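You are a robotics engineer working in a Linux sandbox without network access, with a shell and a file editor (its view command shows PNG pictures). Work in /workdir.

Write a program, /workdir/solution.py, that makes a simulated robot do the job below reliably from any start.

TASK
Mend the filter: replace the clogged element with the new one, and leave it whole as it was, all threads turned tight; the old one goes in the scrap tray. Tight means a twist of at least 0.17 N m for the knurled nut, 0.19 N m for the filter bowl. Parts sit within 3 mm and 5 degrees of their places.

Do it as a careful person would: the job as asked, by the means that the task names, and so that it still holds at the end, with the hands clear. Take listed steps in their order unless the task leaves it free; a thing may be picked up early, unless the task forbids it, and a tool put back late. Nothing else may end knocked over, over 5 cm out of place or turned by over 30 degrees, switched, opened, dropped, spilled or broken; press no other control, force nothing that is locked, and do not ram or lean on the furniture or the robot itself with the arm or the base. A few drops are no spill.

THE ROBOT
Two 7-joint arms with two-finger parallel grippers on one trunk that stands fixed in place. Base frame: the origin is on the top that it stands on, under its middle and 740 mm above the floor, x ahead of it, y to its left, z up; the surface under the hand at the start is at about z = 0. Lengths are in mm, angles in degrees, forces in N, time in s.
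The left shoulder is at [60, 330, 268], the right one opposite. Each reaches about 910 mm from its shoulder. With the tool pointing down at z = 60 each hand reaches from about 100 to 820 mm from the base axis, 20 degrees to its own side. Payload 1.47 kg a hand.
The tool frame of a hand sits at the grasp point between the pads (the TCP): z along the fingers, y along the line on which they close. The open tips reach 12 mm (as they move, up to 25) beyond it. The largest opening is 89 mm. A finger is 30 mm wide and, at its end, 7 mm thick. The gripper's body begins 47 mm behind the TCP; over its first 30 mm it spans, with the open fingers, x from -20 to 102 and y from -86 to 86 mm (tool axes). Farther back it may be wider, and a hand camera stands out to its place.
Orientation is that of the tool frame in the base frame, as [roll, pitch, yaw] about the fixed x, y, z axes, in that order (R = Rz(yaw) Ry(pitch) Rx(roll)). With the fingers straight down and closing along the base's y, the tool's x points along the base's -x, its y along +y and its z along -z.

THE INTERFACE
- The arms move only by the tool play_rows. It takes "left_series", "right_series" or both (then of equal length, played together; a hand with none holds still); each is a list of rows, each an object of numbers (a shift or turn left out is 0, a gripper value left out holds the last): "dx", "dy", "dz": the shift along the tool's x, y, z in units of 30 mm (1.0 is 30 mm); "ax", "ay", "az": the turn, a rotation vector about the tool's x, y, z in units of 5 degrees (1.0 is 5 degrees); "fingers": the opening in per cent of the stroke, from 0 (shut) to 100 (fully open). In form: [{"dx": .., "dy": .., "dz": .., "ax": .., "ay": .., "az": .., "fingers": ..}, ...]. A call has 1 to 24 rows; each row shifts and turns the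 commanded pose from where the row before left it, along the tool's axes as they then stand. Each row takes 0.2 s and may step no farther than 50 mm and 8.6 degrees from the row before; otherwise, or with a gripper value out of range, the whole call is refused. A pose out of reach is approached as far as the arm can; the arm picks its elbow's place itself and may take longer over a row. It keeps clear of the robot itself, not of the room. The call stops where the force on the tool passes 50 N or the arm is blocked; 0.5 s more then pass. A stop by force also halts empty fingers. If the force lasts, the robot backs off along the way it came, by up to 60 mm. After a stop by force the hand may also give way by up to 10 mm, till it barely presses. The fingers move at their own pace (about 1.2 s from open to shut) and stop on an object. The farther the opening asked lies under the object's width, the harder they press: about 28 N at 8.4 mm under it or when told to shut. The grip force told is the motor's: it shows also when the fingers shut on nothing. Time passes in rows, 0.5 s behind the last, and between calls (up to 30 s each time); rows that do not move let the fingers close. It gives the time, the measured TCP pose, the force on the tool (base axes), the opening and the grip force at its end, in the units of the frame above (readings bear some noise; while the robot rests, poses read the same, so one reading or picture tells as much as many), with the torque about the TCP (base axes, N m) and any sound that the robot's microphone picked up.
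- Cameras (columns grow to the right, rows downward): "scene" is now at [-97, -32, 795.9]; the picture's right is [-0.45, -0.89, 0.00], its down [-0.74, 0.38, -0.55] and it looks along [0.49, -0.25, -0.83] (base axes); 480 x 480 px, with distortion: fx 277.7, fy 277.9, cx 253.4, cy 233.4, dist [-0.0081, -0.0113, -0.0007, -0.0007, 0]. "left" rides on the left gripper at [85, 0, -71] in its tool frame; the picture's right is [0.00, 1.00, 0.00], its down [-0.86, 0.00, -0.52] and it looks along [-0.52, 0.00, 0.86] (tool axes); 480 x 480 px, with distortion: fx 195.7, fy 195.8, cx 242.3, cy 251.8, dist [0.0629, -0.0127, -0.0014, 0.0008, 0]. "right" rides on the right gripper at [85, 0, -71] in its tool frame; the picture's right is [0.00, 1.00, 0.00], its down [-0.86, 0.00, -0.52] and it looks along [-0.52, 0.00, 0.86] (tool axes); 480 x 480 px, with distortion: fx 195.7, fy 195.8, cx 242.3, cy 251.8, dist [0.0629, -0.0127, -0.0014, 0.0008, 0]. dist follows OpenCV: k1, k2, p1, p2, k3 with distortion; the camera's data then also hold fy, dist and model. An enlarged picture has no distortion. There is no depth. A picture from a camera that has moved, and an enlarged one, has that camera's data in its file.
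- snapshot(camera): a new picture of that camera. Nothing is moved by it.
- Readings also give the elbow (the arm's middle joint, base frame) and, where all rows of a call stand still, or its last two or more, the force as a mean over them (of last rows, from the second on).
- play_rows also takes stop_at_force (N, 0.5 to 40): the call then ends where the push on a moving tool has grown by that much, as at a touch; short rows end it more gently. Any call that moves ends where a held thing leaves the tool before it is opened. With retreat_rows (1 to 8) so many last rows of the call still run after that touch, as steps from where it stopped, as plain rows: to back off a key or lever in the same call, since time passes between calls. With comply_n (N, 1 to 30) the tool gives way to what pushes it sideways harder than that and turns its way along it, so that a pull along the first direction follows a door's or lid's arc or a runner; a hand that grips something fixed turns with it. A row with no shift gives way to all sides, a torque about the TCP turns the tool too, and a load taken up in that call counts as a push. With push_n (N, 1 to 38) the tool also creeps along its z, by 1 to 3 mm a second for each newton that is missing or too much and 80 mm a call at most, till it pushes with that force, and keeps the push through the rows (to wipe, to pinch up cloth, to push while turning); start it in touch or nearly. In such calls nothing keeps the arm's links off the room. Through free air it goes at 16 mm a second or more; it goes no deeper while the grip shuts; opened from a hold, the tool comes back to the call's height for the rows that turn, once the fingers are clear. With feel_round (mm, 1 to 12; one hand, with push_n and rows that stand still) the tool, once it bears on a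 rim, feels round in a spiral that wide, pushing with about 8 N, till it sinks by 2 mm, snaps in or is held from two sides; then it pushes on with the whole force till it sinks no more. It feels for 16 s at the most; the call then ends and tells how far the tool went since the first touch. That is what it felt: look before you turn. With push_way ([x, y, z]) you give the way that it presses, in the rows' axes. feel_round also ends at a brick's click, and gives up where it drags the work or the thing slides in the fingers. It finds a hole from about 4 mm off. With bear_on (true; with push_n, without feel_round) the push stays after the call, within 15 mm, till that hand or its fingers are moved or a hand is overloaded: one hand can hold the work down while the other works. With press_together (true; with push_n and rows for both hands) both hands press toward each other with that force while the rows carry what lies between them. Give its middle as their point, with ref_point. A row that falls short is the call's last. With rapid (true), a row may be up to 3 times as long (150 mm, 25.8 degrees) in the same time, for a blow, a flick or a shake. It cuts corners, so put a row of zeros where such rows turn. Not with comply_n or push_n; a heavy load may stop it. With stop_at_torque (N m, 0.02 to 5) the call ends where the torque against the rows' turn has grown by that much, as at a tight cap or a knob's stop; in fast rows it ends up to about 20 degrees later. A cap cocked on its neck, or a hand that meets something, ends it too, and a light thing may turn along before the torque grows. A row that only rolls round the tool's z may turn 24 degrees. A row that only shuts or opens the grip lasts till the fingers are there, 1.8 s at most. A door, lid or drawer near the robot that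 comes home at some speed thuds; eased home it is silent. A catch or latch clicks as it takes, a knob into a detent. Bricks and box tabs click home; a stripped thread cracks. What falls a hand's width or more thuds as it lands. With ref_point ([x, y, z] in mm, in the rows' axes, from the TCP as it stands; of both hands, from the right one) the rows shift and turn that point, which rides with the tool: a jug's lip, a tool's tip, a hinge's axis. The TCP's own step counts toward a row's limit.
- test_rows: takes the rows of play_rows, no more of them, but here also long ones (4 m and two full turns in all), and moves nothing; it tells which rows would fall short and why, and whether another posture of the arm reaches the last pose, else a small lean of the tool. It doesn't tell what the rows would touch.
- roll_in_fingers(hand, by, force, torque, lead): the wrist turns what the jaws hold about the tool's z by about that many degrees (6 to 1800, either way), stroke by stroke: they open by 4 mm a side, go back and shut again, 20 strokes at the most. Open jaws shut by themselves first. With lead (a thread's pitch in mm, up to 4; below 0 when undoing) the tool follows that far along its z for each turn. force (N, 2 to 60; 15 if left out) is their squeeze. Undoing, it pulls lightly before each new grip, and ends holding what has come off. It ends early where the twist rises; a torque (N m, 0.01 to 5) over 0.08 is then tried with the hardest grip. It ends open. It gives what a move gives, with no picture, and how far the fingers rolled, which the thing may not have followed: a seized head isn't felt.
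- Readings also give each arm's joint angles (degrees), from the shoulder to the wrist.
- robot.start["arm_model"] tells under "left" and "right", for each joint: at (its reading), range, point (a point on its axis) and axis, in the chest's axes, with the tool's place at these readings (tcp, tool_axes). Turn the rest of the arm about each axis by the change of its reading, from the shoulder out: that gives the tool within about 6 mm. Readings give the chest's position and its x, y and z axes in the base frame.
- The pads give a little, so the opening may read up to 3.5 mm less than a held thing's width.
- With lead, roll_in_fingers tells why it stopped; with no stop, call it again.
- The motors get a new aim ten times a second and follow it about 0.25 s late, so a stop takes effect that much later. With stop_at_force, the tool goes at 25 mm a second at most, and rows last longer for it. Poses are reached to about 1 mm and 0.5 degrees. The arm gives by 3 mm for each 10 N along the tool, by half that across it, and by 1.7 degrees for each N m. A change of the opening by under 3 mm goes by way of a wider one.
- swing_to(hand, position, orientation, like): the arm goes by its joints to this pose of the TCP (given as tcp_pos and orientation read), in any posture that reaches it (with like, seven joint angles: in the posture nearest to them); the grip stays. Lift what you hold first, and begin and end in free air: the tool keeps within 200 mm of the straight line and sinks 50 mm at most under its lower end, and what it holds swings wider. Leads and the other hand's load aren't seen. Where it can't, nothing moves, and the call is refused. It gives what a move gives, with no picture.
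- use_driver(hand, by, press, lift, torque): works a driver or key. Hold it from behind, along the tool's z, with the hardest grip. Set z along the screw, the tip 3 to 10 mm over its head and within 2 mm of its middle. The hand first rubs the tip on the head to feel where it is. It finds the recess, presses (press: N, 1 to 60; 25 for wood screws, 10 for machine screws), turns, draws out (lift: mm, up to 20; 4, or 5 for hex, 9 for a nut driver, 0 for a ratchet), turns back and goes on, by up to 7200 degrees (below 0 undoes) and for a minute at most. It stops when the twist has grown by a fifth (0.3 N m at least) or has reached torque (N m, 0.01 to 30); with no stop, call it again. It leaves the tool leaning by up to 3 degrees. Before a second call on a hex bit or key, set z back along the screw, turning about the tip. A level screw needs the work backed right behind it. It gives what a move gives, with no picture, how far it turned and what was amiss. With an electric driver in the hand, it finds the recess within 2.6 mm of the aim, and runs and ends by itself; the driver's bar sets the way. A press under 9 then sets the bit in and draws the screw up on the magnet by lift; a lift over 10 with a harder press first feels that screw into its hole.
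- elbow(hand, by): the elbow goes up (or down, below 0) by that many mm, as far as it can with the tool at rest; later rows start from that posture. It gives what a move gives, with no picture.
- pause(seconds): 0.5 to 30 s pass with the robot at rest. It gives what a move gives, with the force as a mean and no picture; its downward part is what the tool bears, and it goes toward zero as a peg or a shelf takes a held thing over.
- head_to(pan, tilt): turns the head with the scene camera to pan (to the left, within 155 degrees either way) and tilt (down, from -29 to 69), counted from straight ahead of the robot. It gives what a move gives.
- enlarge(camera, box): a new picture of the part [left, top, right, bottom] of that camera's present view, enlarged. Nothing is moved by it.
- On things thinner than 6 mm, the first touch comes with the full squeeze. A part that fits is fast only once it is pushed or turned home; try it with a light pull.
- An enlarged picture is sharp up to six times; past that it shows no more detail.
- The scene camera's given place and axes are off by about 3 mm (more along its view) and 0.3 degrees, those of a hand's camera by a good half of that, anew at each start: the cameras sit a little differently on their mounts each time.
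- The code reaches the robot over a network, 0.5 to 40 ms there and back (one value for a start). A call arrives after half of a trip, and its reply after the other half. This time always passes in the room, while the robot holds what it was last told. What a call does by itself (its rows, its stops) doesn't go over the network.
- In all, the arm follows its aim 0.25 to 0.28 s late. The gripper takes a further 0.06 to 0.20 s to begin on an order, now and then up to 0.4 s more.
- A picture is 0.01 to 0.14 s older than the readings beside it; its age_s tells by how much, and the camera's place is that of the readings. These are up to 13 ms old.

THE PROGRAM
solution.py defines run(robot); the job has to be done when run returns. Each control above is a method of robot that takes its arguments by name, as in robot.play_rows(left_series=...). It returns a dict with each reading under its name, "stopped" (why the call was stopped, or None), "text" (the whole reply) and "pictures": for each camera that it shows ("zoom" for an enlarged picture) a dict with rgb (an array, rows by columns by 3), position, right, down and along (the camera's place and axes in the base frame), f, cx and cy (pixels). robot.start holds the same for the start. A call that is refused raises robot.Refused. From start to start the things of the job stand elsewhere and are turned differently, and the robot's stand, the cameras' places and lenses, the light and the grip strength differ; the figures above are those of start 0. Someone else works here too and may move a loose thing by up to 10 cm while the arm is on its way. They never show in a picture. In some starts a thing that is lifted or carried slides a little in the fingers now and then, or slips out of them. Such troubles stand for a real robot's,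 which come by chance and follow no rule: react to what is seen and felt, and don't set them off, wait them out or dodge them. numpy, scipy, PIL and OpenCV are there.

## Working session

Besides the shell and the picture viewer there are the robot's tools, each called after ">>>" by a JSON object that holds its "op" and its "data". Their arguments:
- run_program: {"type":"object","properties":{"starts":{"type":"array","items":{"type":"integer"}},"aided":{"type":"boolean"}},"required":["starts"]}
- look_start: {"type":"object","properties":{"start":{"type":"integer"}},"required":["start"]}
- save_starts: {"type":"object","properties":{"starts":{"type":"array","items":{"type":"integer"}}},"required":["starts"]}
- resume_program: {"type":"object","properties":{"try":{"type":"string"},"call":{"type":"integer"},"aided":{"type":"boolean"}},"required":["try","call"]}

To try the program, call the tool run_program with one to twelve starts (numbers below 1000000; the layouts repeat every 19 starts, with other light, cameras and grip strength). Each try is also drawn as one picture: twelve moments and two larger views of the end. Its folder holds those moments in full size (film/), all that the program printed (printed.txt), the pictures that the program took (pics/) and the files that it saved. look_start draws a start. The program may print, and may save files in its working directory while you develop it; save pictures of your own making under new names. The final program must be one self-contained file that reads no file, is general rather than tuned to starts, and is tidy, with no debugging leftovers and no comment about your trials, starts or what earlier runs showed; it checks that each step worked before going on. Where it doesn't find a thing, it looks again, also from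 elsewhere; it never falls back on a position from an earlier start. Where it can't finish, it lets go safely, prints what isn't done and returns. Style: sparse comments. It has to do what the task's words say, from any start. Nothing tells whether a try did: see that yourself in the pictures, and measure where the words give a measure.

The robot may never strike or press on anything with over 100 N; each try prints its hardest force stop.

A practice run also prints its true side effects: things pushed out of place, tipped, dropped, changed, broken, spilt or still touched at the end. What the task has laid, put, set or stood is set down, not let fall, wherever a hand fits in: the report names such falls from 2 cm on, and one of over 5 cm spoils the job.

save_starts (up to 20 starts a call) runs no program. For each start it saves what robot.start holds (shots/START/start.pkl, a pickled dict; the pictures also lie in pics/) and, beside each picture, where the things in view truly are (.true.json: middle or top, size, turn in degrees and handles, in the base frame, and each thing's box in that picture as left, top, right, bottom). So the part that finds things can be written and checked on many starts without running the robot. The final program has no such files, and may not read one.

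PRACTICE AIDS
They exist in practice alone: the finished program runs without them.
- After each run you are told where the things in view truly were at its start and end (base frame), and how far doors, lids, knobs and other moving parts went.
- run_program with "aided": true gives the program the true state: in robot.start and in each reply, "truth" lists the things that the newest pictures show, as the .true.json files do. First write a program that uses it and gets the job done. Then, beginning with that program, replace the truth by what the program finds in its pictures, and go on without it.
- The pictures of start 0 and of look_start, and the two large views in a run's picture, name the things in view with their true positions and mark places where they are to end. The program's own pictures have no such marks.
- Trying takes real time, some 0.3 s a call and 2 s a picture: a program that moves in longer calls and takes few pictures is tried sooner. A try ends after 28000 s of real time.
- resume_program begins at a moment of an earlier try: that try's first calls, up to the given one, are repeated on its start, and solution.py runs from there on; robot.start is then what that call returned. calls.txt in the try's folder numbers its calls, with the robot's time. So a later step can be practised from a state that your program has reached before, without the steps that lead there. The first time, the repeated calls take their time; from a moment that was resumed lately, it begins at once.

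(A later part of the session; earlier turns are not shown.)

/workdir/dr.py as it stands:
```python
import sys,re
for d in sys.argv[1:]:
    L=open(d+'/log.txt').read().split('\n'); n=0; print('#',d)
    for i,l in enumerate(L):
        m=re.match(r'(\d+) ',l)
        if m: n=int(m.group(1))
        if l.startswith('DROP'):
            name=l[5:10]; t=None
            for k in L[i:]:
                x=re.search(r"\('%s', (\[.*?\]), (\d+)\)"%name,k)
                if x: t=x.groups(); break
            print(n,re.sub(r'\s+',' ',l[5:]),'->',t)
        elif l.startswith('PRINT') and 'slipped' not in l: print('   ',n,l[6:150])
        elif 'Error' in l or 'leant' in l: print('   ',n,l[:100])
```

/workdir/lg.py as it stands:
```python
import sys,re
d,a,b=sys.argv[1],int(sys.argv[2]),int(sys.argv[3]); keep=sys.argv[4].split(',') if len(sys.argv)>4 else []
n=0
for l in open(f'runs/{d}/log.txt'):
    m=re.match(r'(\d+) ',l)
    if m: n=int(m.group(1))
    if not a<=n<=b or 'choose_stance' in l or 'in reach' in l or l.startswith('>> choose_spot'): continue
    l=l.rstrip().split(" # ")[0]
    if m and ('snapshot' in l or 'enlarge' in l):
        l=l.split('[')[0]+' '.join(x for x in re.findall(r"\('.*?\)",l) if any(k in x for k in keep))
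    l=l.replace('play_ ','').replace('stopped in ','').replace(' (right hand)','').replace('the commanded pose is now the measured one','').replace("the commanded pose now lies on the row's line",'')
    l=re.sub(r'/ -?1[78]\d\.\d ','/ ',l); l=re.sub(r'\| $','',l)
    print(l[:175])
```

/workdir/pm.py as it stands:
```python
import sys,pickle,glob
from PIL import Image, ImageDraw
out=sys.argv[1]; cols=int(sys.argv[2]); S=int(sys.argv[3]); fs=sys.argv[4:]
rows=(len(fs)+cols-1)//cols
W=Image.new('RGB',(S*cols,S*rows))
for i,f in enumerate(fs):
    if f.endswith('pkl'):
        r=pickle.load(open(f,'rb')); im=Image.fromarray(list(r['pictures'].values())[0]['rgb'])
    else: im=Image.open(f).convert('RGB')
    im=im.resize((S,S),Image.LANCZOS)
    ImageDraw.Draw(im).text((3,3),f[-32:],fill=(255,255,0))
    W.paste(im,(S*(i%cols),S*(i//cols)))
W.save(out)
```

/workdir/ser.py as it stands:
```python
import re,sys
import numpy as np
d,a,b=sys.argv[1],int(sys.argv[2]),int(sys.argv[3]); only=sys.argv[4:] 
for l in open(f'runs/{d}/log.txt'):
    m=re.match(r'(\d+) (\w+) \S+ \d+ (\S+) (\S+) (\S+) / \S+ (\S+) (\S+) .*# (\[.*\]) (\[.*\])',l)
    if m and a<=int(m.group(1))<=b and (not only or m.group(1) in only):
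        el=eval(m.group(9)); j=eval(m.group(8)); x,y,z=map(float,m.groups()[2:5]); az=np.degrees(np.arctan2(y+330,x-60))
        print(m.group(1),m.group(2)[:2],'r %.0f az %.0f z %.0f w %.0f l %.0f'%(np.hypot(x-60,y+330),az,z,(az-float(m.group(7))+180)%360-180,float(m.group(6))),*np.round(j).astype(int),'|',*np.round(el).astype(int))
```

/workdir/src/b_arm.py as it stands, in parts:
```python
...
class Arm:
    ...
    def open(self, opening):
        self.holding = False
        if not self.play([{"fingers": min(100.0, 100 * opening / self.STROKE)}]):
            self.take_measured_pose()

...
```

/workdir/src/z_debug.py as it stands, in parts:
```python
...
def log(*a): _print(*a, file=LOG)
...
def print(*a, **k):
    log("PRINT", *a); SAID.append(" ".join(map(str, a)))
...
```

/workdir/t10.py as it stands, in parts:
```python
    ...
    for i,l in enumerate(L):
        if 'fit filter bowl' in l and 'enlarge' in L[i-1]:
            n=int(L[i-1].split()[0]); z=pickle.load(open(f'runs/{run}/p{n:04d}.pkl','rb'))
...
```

>>> {"op": "run_program", "data": {"starts": [0,4,5,8], "aided": true}}

```text
start 0: the program ran to its end; ended at 191 s after 133 calls; force stops 0; side effects: filter bowl is still touched; picture: runs/037_start0/film.png
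truly, at the start (base frame, mm): new element middle [438.0, -54.0, 25.0], turned 176.0 degrees; blue end disc middle [335.0, -205.0, 89.0], turned -90.0 degrees; knurled nut middle [335.0, -205.0, 101.0], turned -90.0 degrees; filter bowl middle [335.0, -205.0, 77.0], turned -90.0 degrees; clogged element middle [335.0, -205.0, 59.0], turned -90.0 degrees; scrap tray top [325.0, -395.0, 4.0], turned -90.0 degrees; scrap tray middle [325.0, -395.0, 15.0], turned -90.0 degrees; leaflet middle [596.0, -171.0, 133.0], turned -88.0 degrees; yellow plug middle [367.0, 199.0, 6.0], turned -180.0 degrees
truly, at the end (base frame, mm): new element middle [438.0, -54.0, 25.0], turned 176.0 degrees; blue end disc middle [335.0, -205.0, 89.0], turned -90.0 degrees; knurled nut middle [335.0, -205.0, 101.0], turned -90.0 degrees; filter bowl middle [183.0, -52.0, 232.0], turned -86.0 degrees; clogged element middle [335.0, -205.0, 59.0], turned -90.0 degrees; scrap tray top [325.0, -395.0, 4.0], turned -90.0 degrees; green plug middle [227.0, 221.0, 6.0], turned 180.0 degrees; yellow plug middle [367.0, 199.0, 6.0], turned -180.0 degrees; purple plug middle [296.0, 251.0, 7.0], turned -180.0 degrees; red plug middle [262.0, 281.0, 6.0], turned 180.0 degrees; blue plug middle [331.0, 299.0, 7.0], turned -180.0 degrees; wiring chart middle [624.0, 465.0, 133.0], turned -90.0 degrees; scrap tray middle [325.0, -395.0, 15.0], turned -90.0 degrees; leaflet middle [596.0, -171.0, 133.0], turned -88.0 degrees
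retries 2 ['Stopped: there is no free place for the filter bowl. Not done: take off the filter bowl; take off the knurled nut; take off the bl', 'The hand may not be clear: there is no free place for the filter bowl.'] t 191.4 n 133 el -325.4 cpu 41

start 4: the program ran to its end; ended at 558 s after 378 calls; force stops 0; side effects: pressed on wally- with the arm or base; picture: runs/037_start4/film.png
truly, at the start (base frame, mm): new element middle [264.0, -64.0, 25.0], turned -146.0 degrees; blue end disc middle [335.0, -205.0, 89.0], turned -90.0 degrees; knurled nut middle [335.0, -205.0, 101.0], turned -90.0 degrees; filter bowl middle [335.0, -205.0, 77.0], turned -90.0 degrees; clogged element middle [335.0, -205.0, 59.0], turned -90.0 degrees; scrap tray top [325.0, -395.0, 4.0], turned -90.0 degrees; scrap tray middle [325.0, -395.0, 15.0], turned -90.0 degrees; leaflet middle [511.0, -258.0, 133.0], turned -88.0 degrees
truly, at the end (base frame, mm): new element middle [264.0, -64.0, 25.0], turned -146.0 degrees; blue end disc middle [335.0, -205.0, 89.0], turned -90.0 degrees; knurled nut middle [221.0, -125.0, 8.0], turned -148.0 degrees; filter bowl middle [355.0, 25.0, 28.0], turned 33.0 degrees; clogged element middle [335.0, -205.0, 59.0], turned -90.0 degrees; scrap tray top [325.0, -395.0, 4.0], turned -90.0 degrees; leaflet middle [511.0, -258.0, 133.0], turned -88.0 degrees; scrap tray middle [325.0, -395.0, 15.0], turned -90.0 degrees; green plug middle [227.0, 221.0, 6.0], turned 180.0 degrees; blue plug middle [331.0, 299.0, 7.0], turned -180.0 degrees; yellow plug middle [367.0, 199.0, 6.0], turned -180.0 degrees; wiring chart middle [624.0, 465.0, 133.0], turned -90.0 degrees; purple plug middle [296.0, 251.0, 7.0],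 turned -180.0 degrees; red plug middle [262.0, 281.0, 6.0], turned 180.0 degrees
retries 13 ['Stopped: too many tries. Not done: take off the knurled nut; take off the blue end disc; put the clogged element in the scrap tray'] t 558.2 n 378 el -482.7 cpu 79

start 5: the program ran to its end; ended at 830 s after 670 calls; force stops 0; side effects: filter disc on the floor; picture: runs/037_start5/film.png
truly, at the start (base frame, mm): new element middle [192.0, -104.0, 25.0], turned -103.0 degrees; blue end disc middle [285.0, -155.0, 89.0], turned -90.0 degrees; knurled nut middle [285.0, -155.0, 101.0], turned -90.0 degrees; filter bowl middle [285.0, -155.0, 77.0], turned -90.0 degrees; clogged element middle [285.0, -155.0, 59.0], turned -90.0 degrees; scrap tray top [275.0, -345.0, 4.0], turned -90.0 degrees; leaflet middle [516.0, -230.0, 133.0], turned -102.0 degrees; scrap tray middle [275.0, -345.0, 15.0], turned -90.0 degrees; yellow plug middle [317.0, 249.0, 6.0], turned -180.0 degrees
truly, at the end (base frame, mm): new element middle [285.0, -154.0, 59.0], turned -89.0 degrees; blue end disc middle [-893.0, 177.0, -721.0], turned 163.0 degrees; knurled nut middle [385.0, -54.0, 12.0], turned -160.0 degrees; filter bowl middle [275.0, 76.0, 28.0], turned -139.0 degrees; clogged element middle [277.0, -344.0, 29.0], turned -132.0 degrees; scrap tray top [275.0, -345.0, 4.0], turned -90.0 degrees; scrap tray middle [275.0, -345.0, 15.0], turned -90.0 degrees; leaflet middle [541.0, -243.0, 133.0], turned -96.0 degrees; wiring chart middle [574.0, 515.0, 133.0], turned -90.0 degrees; yellow plug middle [317.0, 249.0, 6.0], turned -180.0 degrees; blue plug middle [281.0, 349.0, 7.0], turned -180.0 degrees
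retries 17 ['Stopped: too many tries. Not done: fit the blue end disc; fit the knurled nut; fit the filter bowl.'] t 829.7 n 670 el -388.5 cpu 95

start 8: the program ran to its end; ended at 466 s after 313 calls; force stops 0; side effects: filter nut is still touched; picture: runs/037_start8/film.png
truly, at the start (base frame, mm): new element middle [376.0, -77.0, 25.0], turned 7.0 degrees; blue end disc middle [335.0, -155.0, 89.0], turned -90.0 degrees; knurled nut middle [335.0, -155.0, 101.0], turned -90.0 degrees; filter bowl middle [335.0, -155.0, 77.0], turned -90.0 degrees; clogged element middle [335.0, -155.0, 59.0], turned -90.0 degrees; scrap tray top [325.0, -345.0, 4.0], turned -90.0 degrees; leaflet middle [577.0, -97.0, 133.0], turned -89.0 degrees; scrap tray middle [325.0, -345.0, 15.0], turned -90.0 degrees; yellow plug middle [367.0, 249.0, 6.0], turned -180.0 degrees
truly, at the end (base frame, mm): new element middle [376.0, -77.0, 25.0], turned 7.0 degrees; blue end disc middle [335.0, -155.0, 89.0], turned -90.0 degrees; knurled nut middle [209.0, -4.0, 218.0], turned -153.0 degrees; filter bowl middle [205.0, 33.0, 43.0], turned 116.0 degrees; clogged element middle [335.0, -155.0, 59.0], turned -90.0 degrees; scrap tray top [325.0, -345.0, 4.0], turned -90.0 degrees; green plug middle [227.0, 271.0, 6.0], turned 180.0 degrees; yellow plug middle [367.0, 249.0, 6.0], turned -180.0 degrees; purple plug middle [296.0, 301.0, 7.0], turned -180.0 degrees; leaflet middle [577.0, -97.0, 133.0], turned -89.0 degrees; red plug middle [262.0, 331.0, 6.0], turned 180.0 degrees; scrap tray middle [325.0, -345.0, 15.0], turned -90.0 degrees; blue plug middle [331.0, 349.0, 7.0], turned -180.0 degrees
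retries 6 ['Stopped: there is no free place for the knurled nut. Not done: take off the knurled nut; take off the blue end disc; put the clogg', 'The hand may not be clear: there is no free place for the knurled nut.'] t 465.9 n 313 el -323.6 cpu 83
```

```bash
cd /workdir && python dr.py runs/037_* | uniq -f1 -c | cut -c1-170
```

```text
      1 # runs/037_start0
      1 72 filter bowl [ 315. -129.2 164.5] rel axis [-20.1 75.5] lean 0 -> ('[145.0, 30.0, 29.0]', '91')
      1     91 Trying again: the hand met something at the filter bowl.
      1     121 Stopped: there is no free place for the filter bowl. Not done: take off the filter bowl; take off the knurled nut; take off the blue end disc; p
      1     131 The hand may not be clear: there is no free place for the filter bowl.
      1 # runs/037_start4
      1 77 filter bowl [355.8 25.6 164.9] rel axis [ 20.8 230. ] lean 0 -> ('[339.0, -24.0, 29.0]', '91')
      1 208 knurled nut [344.8 -64. 129.1] rel axis [ 9.7 140.5] lean 2 -> ('[221.0, -125.0, 8.0]', '180')
      1     226 Trying again: the knurled nut isn't where it was.
      1     243 243 play_ 348.1 17 226.6 -135.0 150.4 / -179.9 40.1 -78.3 F 0.1 0.2 0.2 Tz -0.01 o 46.5 0.0 J1 38.4 
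      1     243 Trying again: the arm was held up (stopped in row 1 (right hand): the arm was blocked (forearm on something outside); the commanded pose is now 
      1     257 257 play_ 369.5 17 226.6 -136.2 150.6 / 179.8 40.0 -78.7 F 0.1 -0.3 0.3 Tz 0.01 o 47.4 0.0 J1 38.8 e
      1     257 Trying again: the arm was held up (stopped in row 1 (right hand): the arm was blocked (forearm on something outside); the commanded pose is now 
      1     269 269 play_ 387.9 17 223.7 -136.6 148.8 / 179.5 39.8 -78.8 F -0.2 0.0 -0.6 Tz 0.04 o 47.1 0.1 J1 37.8 
      1     269 Trying again: the arm was held up (stopped in row 1 (right hand): the arm was blocked (forearm on something outside); the commanded pose is now 
      1     287 287 play_ 414.2 17 225.8 -136.0 149.4 / 179.9 39.9 -78.6 F -0.3 -0.4 0.1 Tz 0.03 o 46.4 0.0 J1 40.2 
      1     287 Trying again: the arm was held up (stopped in row 1 (right hand): the arm was blocked (forearm on something outside); the commanded pose is now 
      1     288 288 play_ 415.6 1 225.8 -135.9 149.2 / 179.9 39.9 -78.6 F -0.6 0.0 -0.1 Tz 0.0 o 88.9 0.0 J1 40.2 el
      1     301 301 play_ 435.5 17 223.7 -135.7 148.6 / 179.8 39.7 -78.4 F 0.3 0.0 -0.7 Tz -0.02 o 46.2 0.1 J1 38.0 
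      1     301 Trying again: the arm was held up (stopped in row 1 (right hand): the arm was blocked (forearm on something outside); the commanded pose is now 
      1     313 313 play_ 457.4 17 223.6 -136.0 148.7 / 179.8 39.8 -78.5 F -0.5 -0.4 -0.1 Tz 0.0 o 47.2 0.1 J1 37.9 
      1     313 Trying again: the arm was held up (stopped in row 1 (right hand): the arm was blocked (forearm on something outside); the commanded pose is now 
      1     331 331 play_ 484.9 17 224.1 -136.2 148.4 / 179.7 39.8 -78.5 F -0.7 0.7 0.5 Tz -0.01 o 46.4 0.0 J1 38.1 
      1     331 Trying again: the arm was held up (stopped in row 1 (right hand): the arm was blocked (forearm on something outside); the commanded pose is now 
      1     346 346 play_ 508.0 17 226.6 -137.1 149.1 / 179.6 39.9 -78.9 F 0.4 0.3 0.3 Tz -0.02 o 46.5 0.1 J1 38.6 e
      1     346 Trying again: the arm was held up (stopped in row 1 (right hand): the arm was blocked (forearm on something outside); the commanded pose is now 
      1     358 358 play_ 527.4 17 223.7 -135.7 148.8 / 179.7 39.9 -78.5 F 0.1 -0.8 0.4 Tz 0.01 o 46.9 0.1 J1 38.0 e
      1     358 Trying again: the arm was held up (stopped in row 1 (right hand): the arm was blocked (forearm on something outside); the commanded pose is now 
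      1     376 376 play_ 555.1 17 225.0 -135.5 150.0 / 179.9 39.8 -78.5 F -0.3 -1.1 -0.5 Tz 0.01 o 47.3 0.1 J1 38.0
      1     376 Trying again: the arm was held up (stopped in row 1 (right hand): the arm was blocked (forearm on something outside); the commanded pose is now 
      1     376 Stopped: too many tries. Not done: take off the knurled nut; take off the blue end disc; put the clogged element in the scrap tray; fit the new 
      1 # runs/037_start5
      1 73 filter bowl [261.7 -8.6 164.9] rel axis [-23. 145.8] lean 0 -> ('[199.0, 52.0, 29.0]', '91')
      1 199 knurled nut [ 311.2 -102.7 129. ] rel axis [26.6 51.7] lean 0 -> ('[270.0, -37.0, 13.0]', '90')
      1 244 blue end disc [ 284.7 -154.5 115.9] rel axis [ 0.1 -0.1] lean 0 -> ('[285.0, -155.0, 89.0]', '0')
      1 283 clogged element [ 284.9 -154.3 137.5] rel axis [0.2 0. ] lean 10 -> ('[285.0, -155.0, 59.0]', '0')
      1 331 new element [ 192.3 -103.1 96.2] rel axis [-92.3 51.2] lean 0 -> ('[194.0, -117.0, 25.0]', '0')
      1 387 blue end disc [ 284.1 -153.8 126.6] rel axis [-0.5 0.6] lean 0 -> ('[-893.0, 177.0, -721.0]', '90')
      3     415 Trying again: the blue end disc isn't where it was.
      1     482 Trying again: the hand met something at the blue end disc.
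      7     515 Trying again: the blue end disc isn't where it was.
      1     666 Stopped: too many tries. Not done: fit the blue end disc; fit the knurled nut; fit the filter bowl.
      1 # runs/037_start8
      1 71 filter bowl [ 334.9 -155.4 155.9] rel axis [-0. 0.1] lean 0 -> ('[335.0, -155.0, 83.0]', '0')
      1 193 knurled nut [ 334.6 -156.4 119.3] rel axis [-0.4 -0.9] lean 0 -> ('[335.0, -155.0, 107.0]', '0')
      1     301 Stopped: there is no free place for the knurled nut. Not done: take off the knurled nut; take off the blue end disc; put the clogged element in 
      1     311 The hand may not be clear: there is no free place for the knurled nut.
```

```bash
cd /workdir && sed -i "s/elif 'Error' in l or 'leant' in l: print('   ',n,l\[:100\])/elif 'Error' in l: print('   ',n,l[:100])\n        elif 'leant' in l: print('   ',n,'LEANT')/; s/l\[6:150\]/l[6:90]/" dr.py; cat > sk.py <<'EOF'
import sys,re
d,a,b=sys.argv[1],int(sys.argv[2]),int(sys.argv[3]); key=sys.argv[4]; n=0; last=''; out=[]
for l in open(f'runs/{d}/log.txt'):
    m=re.match(r'(\d+) ',l)
    if m: n=int(m.group(1))
    if not a<=n<=b: continue
    l=re.sub(r'\s+',' ',l.strip())
    if m and ('snapshot' in l or 'enlarge' in l):
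        x=re.search(r"\('%s\w*\s*', (\[.*?\]), (\d+)\)"%key,l); t=x and x[1].replace('.0','')+x[2]
        out.append(f"{n}{'S' if 'snap' in l else 'E'}"+(t if t and t!=last else '')); last=t or last
    elif m:
        s=l.split('|')[1].split('#')[0].strip() if '|' in l else l[:40]
        if s and 'in reach' not in l and 'stops so' not in s[:10]: out.append(f"{n}!{re.sub(r'stopped|.right hand.:|the ','',s)[:38]}")
    elif l.startswith(('PRINT','DROP')): out.append('\n'+l[:70]+'\n')
    elif l.startswith('>>'):
        if l.split()[1] in ('locate','pick_up','park','put_on','take_off','set_down','find_on_rod'): out.append('<'+l.split()[1]+'>')
    elif l.startswith(('stance','choose_spot')): out.append('('+l.replace('choose_spot -> ','spot').replace('stance ','')+')')
print(' '.join(out))
EOF
python sk.py 037_start0 72 125 filt; python sk.py 037_start8 193 301 knu;  python sk.py 037_start4 77 243 knu | cut -c1-1500
```

```text
DROP filter bowl [ 315. -129.2 164.5] rel axis [-20.1 75.5] lean 0
 73!heard: thud 
PRINT Trying again: the part slipped out of the fingers.
 <locate> 80S[145, 30, 29]91 81E 82E 83E <pick_up> (w -119 lean 30 cost 242420 open 67.0) 91! in row 4  force on tool changed by as 
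PRINT Trying again: the hand met something at the filter bowl.
 <locate> 95S 96E <pick_up> (w 120 lean 40 cost 0 open 78.0) 105E 109E[145, 30, 28]91 <park> (spot[335.1 25.3 0. ]) 115S[273, 23, 150]91 (spot[265.1 15.3 0. ]) 117S[203, 5, 150]91 (spot[175.1 -34.7 0. ]) 119S[116, -55, 150]91 (spot[195.1 35.3 0. ]) 121S[136, 14, 150]91 
PRINT Stopped: there is no free place for the filter bowl. Not done: t
 <park> (spot[255.1 85.3 0. ]) 123S[195, 69, 150]91 (spot[185.1 105.3 0. ]) 125S[129, 80, 150]91 (spot[325.1 95.3 0. ])

DROP knurled nut [ 334.6 -156.4 119.3] rel axis [-0.4 -0.9] lean 0
 
PRINT Trying again: the part slipped out of the fingers.
 <locate> <find_on_rod> 201E[335, -155, 107]0 <take_off> (w 105 lean 0 cost 150 open 46.8) 207! in row 3  force on tool changed by as 
PRINT Trying again: the part slipped out of the fingers.
 <take_off> (w 105 lean 0 cost 147 open 46.8) 219! in row 3  force on tool changed by as 222! in row 3  force on tool changed by as 231E[335, -156, 111]0 <park> (spot[324.9 -15.5 0. ]) 234!heard: thud 
PRINT Trying again: the part slipped out of the fingers.
 <locate> 238S[306, -76, 8]0 239E <pick_up> (w 80 lean 0 cost 569 open 46.8) 244E 248E[305, -77, 8]0 <park> (spot[324.9 -15.5 0. ]) 
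PRINT Trying again: the part slipped out of the fingers.
 <locate> 256S[304, -81, 8]0 257E <pick_up> (w -100 lean 0 cost 784 open 46.8) 263E 267E[304, -82, 8]1 <park> (spot[324.9 -15.5 0. ]) 
PRINT Trying again: the part slipped out of the fingers.
 <locate> 275S[330, -43, 8]180 276E <pick_up> (w -59 lean 40 cost 129 open 46.8) 283E 287E <park> (spot[324.9 -15.5 0. ]) 294S[258, -15, 130]179 (spot[374.9 4.5 0. ]) 296S[309, 8, 129]180 (spot[214.9 -85.5 0. ]) 299S[149, -95, 129]179 (spot[154.9 -45.5 0. ]) 301S[93, -70, 130]178 
PRINT Stopped: there is no free place for the knurled nut. Not done: t
 <park> (spot[324.9 54.5 0. ])

DROP filter bowl [355.8 25.6 164.9] rel axis [ 20.8 230. ] lean 0
 78!heard: thud 
PRINT Trying again: the part slipped out of the fingers.
 <locate> 84S[335, -205, 101]0 85E <pick_up> (w -23 lean 0 cost 500 open 78.0) 90E 94E <park> (spot[355. 25.6 0. ]) 99S (w -70 lean 0 cost 16 open 74.0) <set_down> 103E 105E 106! in row 23  force on tool changed by a 107E <take_off> (w 105 lean 0 cost 378 open 46.8) 150! in row 3  force on tool changed by as 158! in row 3  force on tool changed by as 166! in row 3  force on tool changed by as 174! in row 3  force on tool changed by as 182! in row 3  force on tool changed by as 190! in row 3  force on tool changed by as 199E[335, -204, 112]0 <park> (spot[345. -64.4 0. ]) 204S[291, -57, 130]0 (w 0 lean 0 cost 28 open 42.8) <set_down> 207E[346, -64, 130]0 
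DROP knurled nut [344.8 -64. 129.1] rel axis [ 9.7 140.5] lean 2
 209!heard: thud 
PRINT Trying again: the part slipped out of the fingers.
 <locate> 215S[221, -125, 8]180 216E <pick_up> (w -124 lean 40 cost 18116 open 35.8) 226E 
PRINT Trying again: the knurled nut isn't where it was.
 <locate> 236S 237E <pick_up> (w 128 lean 40 cost 177 open 46.8) 243! in row 1  arm was blocked (forearm on 
PRINT Trying again: the arm was held up (stopped in row 1 (right hand)
 <locate>
```

```bash
cd /workdir && for r in "204 209" "229 235" "246 251" "265 270"; do python lg.py 037_start8 $r knu | grep -v "^>>\|STEP\|fit " | cut -c1-150; echo; done
```

```text
   stance w 105 lean 0 cost 150 open 46.8
205 279.5 4 334.2 -155.3 126.9 / -0.1 -72.5 F -0.2 0.1 0.7 Tz 0.0 o 46.9 0.0 J1 -30.5 el -205.5 
206 281.0 1 335.1 -154.9 126.7 / -0.1 -72.5 F 2.6 1.4 0.4 Tz -0.04 o 24.8 28.2 J1 -30.4 el -205.5 
   hold [ 0.5  0.  27.5] -0.1
207 282.0 3 334.9 -155.0 126.7 / -0.1 -72.5 F -1.0 -0.4 0.5 Tz 0.01 o 24.8 27.4 J1 -30.5 el -203.0 | row 3: the force on the tool changed by as much a
208 282.8 1 335.5 -155.3 127.5 / 0.0 -72.5 F -0.6 1.1 0.4 Tz -0.02 o 24.8 27.9 J1 -30.6 el -202.7 
209 285.1 9 335.0 -155.6 127.4 / 0.0 119.7 F 0.9 0.6 -0.6 Tz -0.01 o 24.8 27.7 J1 5.2 el -309.7 

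229 313.3 9 334.3 -154.4 127.7 / -0.1 119.5 F 1.2 2.5 0.0 Tz 0.04 o 24.8 28.1 J1 8.0 el -312.8 
230 314.6 4 334.6 -155.1 132.1 / -0.1 119.6 F 1.1 0.8 0.4 Tz 0.0 o 24.8 27.8 J1 6.1 el -314.1 
231 enlarge ('knurl', [335.0, -156.0, 111.0], 0)
   hold [-0.5 -0.  28.4] 0.1 mid [ 334.9 -155.5  111.2] True
232 315.4 1 335.4 -156.0 141.1 / -0.1 119.5 F 0.5 0.8 -1.6 Tz -0.02 o 24.8 27.9 J1 6.3 el -317.5 
   choose_spot -> [324.9 -15.5   0. ]
233 316.5 1 335.5 -155.2 150.7 / -0.1 119.5 F 0.1 0.1 0.0 Tz 0.02 o 24.8 27.8 J1 6.5 el -312.9 
234 swing 318.4 0 311.7 -83.7 150.9 / -0.1 59.7 F -0.5 -0.1 0.2 Tz 0.02 o 6.7 1.2 J1 -13.1 el -258.7 |  heard: thud
235 319.8 1 311.7 -83.7 150.8 / -0.1 59.7 F -0.5 -0.4 0.3 Tz 0.01 o 34.7 0.0 J1 -13.1 el -258.7 
PRINT Trying again: the part slipped out of the fingers.

246 336.2 8 305.8 -76.8 27.4 / 0.2 -34.1 F -0.8 0.4 -0.3 Tz 0.0 o 46.4 0.0 J1 -49.5 el -191.7 
247 337.8 1 305.9 -76.9 27.5 / 0.2 -34.1 F -0.2 0.7 0.9 Tz -0.01 o 24.8 28.1 J1 -49.4 el -191.7 
   hold [-0.3 -0.  27.5] 0.2
248 enlarge ('knurl', [305.0, -77.0, 8.0], 0)
   hold [-0.3 -0.  27.5] 0.2 mid [305.5 -76.8   7.5] True
   choose_spot -> [324.9 -15.5   0. ]
249 339.2 2 305.8 -76.1 47.9 / 0.2 -34.2 F -0.3 0.3 -0.8 Tz 0.01 o 24.8 28.1 J1 -41.6 el -202.3 
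250 swing 340.3 0 305.7 -76.5 98.4 / 0.0 -34.2 F 0.0 0.2 -0.4 Tz 0.06 o 2.6 1.3 J1 -28.7 el -213.8 
251 341.6 1 305.6 -76.0 98.9 / 0.0 -34.2 F 0.2 0.1 0.3 Tz 0.03 o 34.6 0.1 J1 -28.7 el -213.8 
PRINT Trying again: the part slipped out of the fingers.

265 362.6 8 303.0 -81.1 28.2 / -0.1 145.6 F 0.1 -0.2 1.2 Tz 0.0 o 46.8 0.1 J1 -5.4 el -294.1 
266 363.9 1 303.4 -81.1 28.3 / -0.1 145.6 F -0.2 -0.6 0.7 Tz -0.01 o 24.2 27.9 J1 -5.4 el -292.8 
   hold [-0.7  0.  28.3] -0.1
267 enlarge ('knurl', [304.0, -82.0, 8.0], 1)
   hold [-0.7  0.  28.3] -0.1 mid [303.9 -81.5   7.5] True
   choose_spot -> [324.9 -15.5   0. ]
268 365.4 2 304.1 -80.3 48.9 / 0.0 145.6 F -0.2 0.8 -0.4 Tz -0.04 o 24.2 28.3 J1 -5.3 el -291.8 
269 swing 366.5 0 303.8 -81.4 98.9 / -0.1 145.5 F -0.4 0.9 0.0 Tz 0.02 o 18.2 1.5 J1 -9.1 el -278.1 
270 367.9 1 304.1 -81.5 98.8 / -0.1 145.4 F -0.5 -0.7 0.2 Tz 0.02 o 35.2 0.0 J1 -9.1 el -276.7 
PRINT Trying again: the part slipped out of the fingers.
```

```bash
cd /workdir && python lg.py 037_start8 210 216 knu | grep -v "^>>\|STEP\|fit " | cut -c1-190; python lg.py 037_start4 219 243 knu | grep -v "^>>\|STEP" | grep -A1 "^226" | cut -c1-150; python ser.py 037_start4 238 243; python pm.py pics/m1.png 3 400 runs/037_start0/p0115.pkl runs/037_start8/p0294.pkl runs/037_start4/p0226.pkl runs/037_start0/p0080.pkl runs/037_start5/p04{0,1}*.pkl 2>&1 | tail -1; ls runs/037_start5/p0{39,40,41}*.pkl | xargs -n1 basename | tr '\n' ' '; python sk.py 037_start5 387 416 blue
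```

```text
210 286.2 3 334.8 -155.6 134.0 / 0.0 119.5 F 0.3 -1.2 -0.4 Tz 0.03 o 24.8 0.2 J1 5.3 el -310.8 
211 287.3 1 335.1 -155.4 134.1 / 0.0 119.5 F 0.1 0.5 -0.5 Tz -0.02 o 35.2 0.0 J1 5.3 el -314.5 
PRINT Trying again: the part slipped out of the fingers.
212 288.5 2 335.0 -155.1 147.4 / 0.0 119.5 F 0.1 -0.8 0.1 Tz 0.03 o 35.2 0.1 J1 5.6 el -314.2 
213 289.6 1 335.0 -155.2 147.3 / 0.0 119.5 F 0.5 -0.2 0.7 Tz 0.0 o 47.3 0.0 J1 5.6 el -314.2 
214 swing 292.1 0 335.0 -155.1 146.6 / -0.2 23.5 F 0.4 0.1 -0.4 Tz 0.0 o 47.3 0.0 J1 -17.9 el -251.3 
215 swing 294.6 0 334.9 -155.3 145.7 / -0.2 -72.7 F 0.1 0.3 0.0 Tz 0.04 o 47.3 0.0 J1 -29.5 el -208.0 
   stance w 105 lean 0 cost 147 open 46.8
226 enlarge ('knurl', [221.0, -125.0, 8.0], 180)
   fit knurled nut [367.7 203.9  12.4] [-98. -22.   0.] 0.18
238 pl r 440 az 60 z 250 w 80 l -0 -30 -39 73 118 38 78 50 | -64 -198 506
239 sw r 379 az 56 z 217 w 96 l 14 -22 -38 60 134 46 79 56 | -70 -229 516
240 sw r 317 az 53 z 184 w 112 l 27 -18 -46 47 152 58 80 56 | -103 -242 500
241 sw r 256 az 50 z 151 w 128 l 40 -26 -65 42 173 72 94 52 | -148 -190 427
243 pl r 256 az 49 z 150 w 128 l 40 38 -53 -21 178 30 48 83 | -84 -473 484
p0394.pkl p0396.pkl p0399.pkl p0402.pkl p0403.pkl p0404.pkl p0407.pkl p0408.pkl p0415.pkl 
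DROP blue end disc [ 284.1 -153.8 126.6] rel axis [-0.5 0.6] lean 0
 388!heard: thud 
PRINT Trying again: the part slipped out of the fingers.
 <locate> <find_on_rod> 394E[-893, 177, -721]90 396E 399E 402S 403E 404E 407S 408E <pick_up> (w -124 lean 40 cost 22390 open 48.0) 415E 
PRINT Trying again: the blue end disc isn't where it was.
 <locate>
```

View /workdir/pics/m1.png

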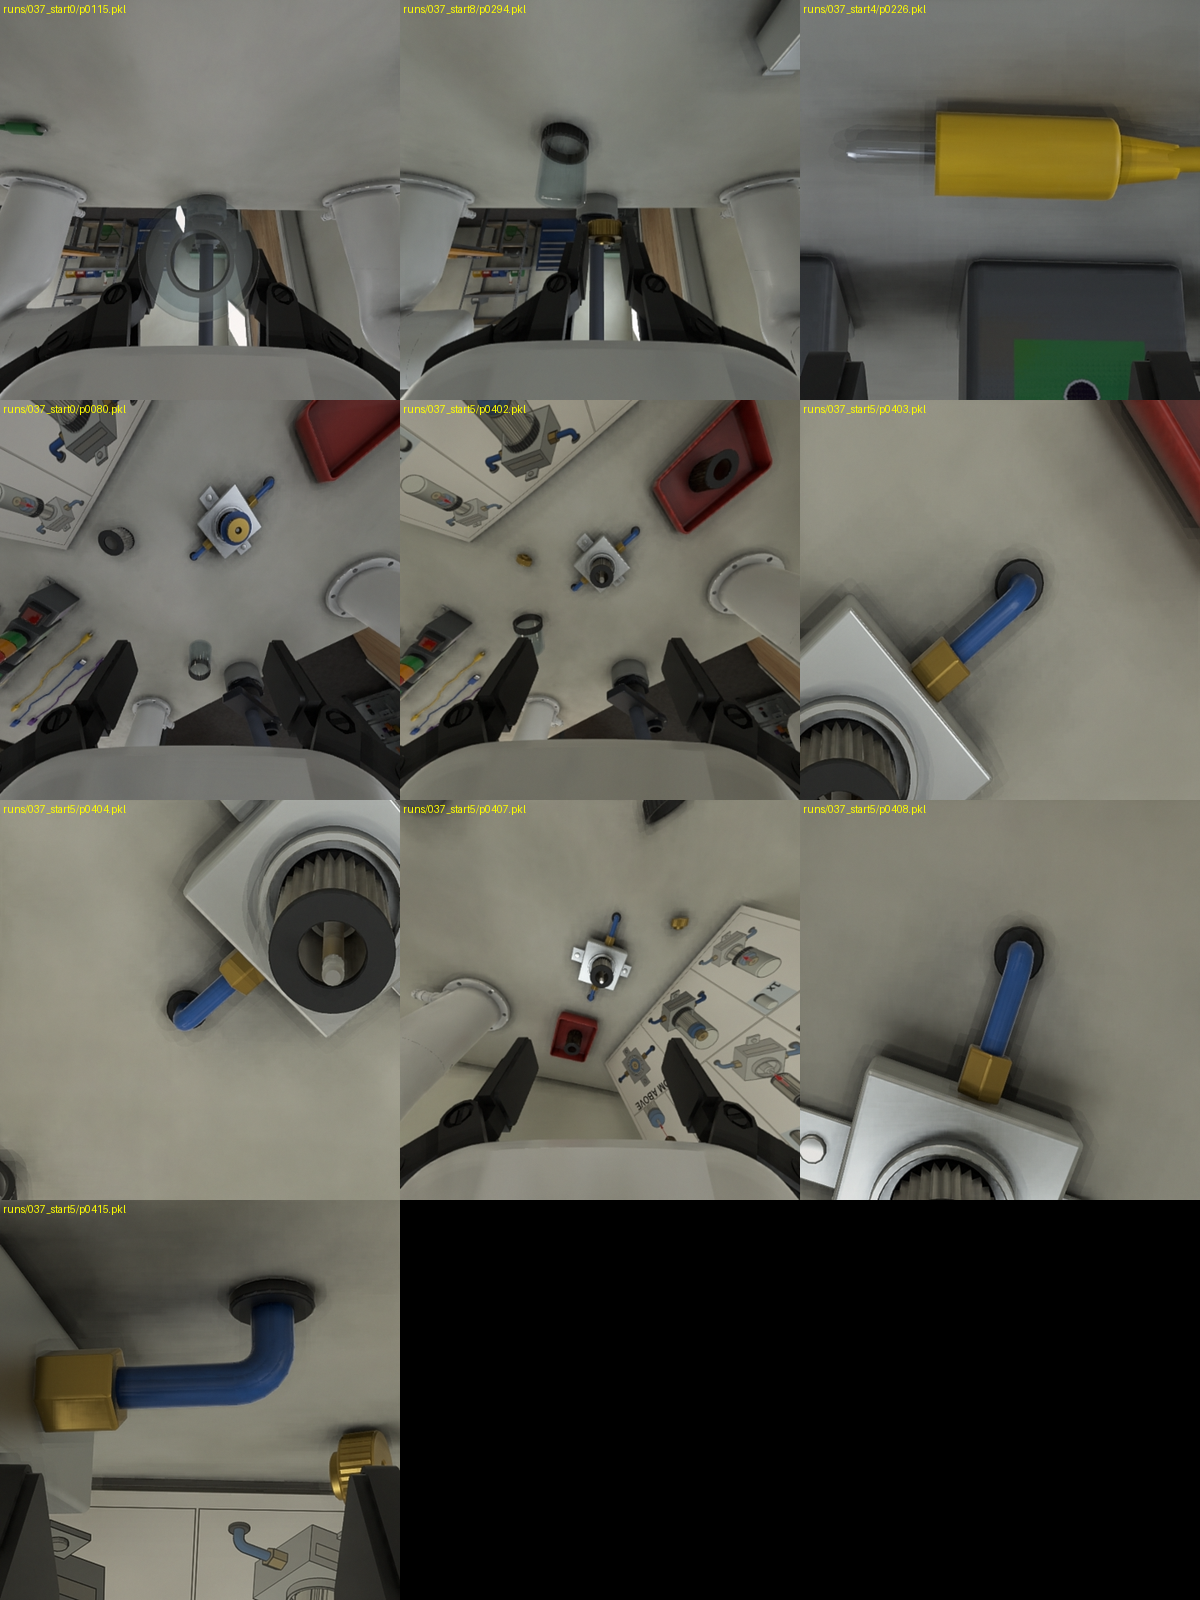

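```bash
cd /workdir && python lg.py 037_start0 80 83 | grep -E "fit|enl" | awk '{printf "%s;", $0} /enl/{print ""}' | sed 's/fit filter bowl//g; s/  */ /g' | cut -c1-700; python lg.py 037_start4 215 216 | grep -E "fit|enl" | sed 's/fit knurled nut//g; s/  */ /g' | tr '\n' ';'; python pm.py pics/m1.png 3 330 runs/037_start0/p008{1,2,3}.pkl
```

```text
81 enlarge ;
 [ 341.2 -193.6 28. ] [ 0. -100. 0.] 0.43; [ 350.2 -196.6 28. ] [-100. 1. 0.] 0.48; [ 330.7 -200.8 43. ] [ 0. 0. -100.] 0.55; [ 327.4 -198.2 43. ] [ 0. 0. 100.] 0.37; [ 325. -177.9 28. ] [-95. 32. 0.] 0.28;82 enlarge ;
 [458.2 157.4 28. ] [-12. -99. 0.] 0.42; [457.2 149.7 28. ] [15. 99. 0.] 0.38; [450.1 132.8 43. ] [ 0. 0. -100.] 0.32; [453.7 129.4 43. ] [ 0. 0. 100.] 0.3; [470.8 158.4 28. ] [ 32. -95. 0.] 0.28;83 enlarge ;
 [472.7 198.6 28. ] [ 99. -13. 0.] 0.55;
216 enlarge ; [370.4 197.5 12.4] [-100. -9. 0.] 0.64; [365.9 200.5 12.4] [100. 8. 0.] 0.57; [370.7 193.8 12.4] [-100. -3. 0.] 0.62; [366.2 194. 12.4] [100. 4. 0.] 0.62; [366.6 189.2 7.5] [ 0. 0. 100.] 0.23; [367.4 197.8 12.4] [ 52. -85. 0.] 0.19; [367. 190. 12.4] [-14. 99. 0.] 0.2; [366.7 192.2 7.5] [ 0. 0. -100.] 0.17;
```

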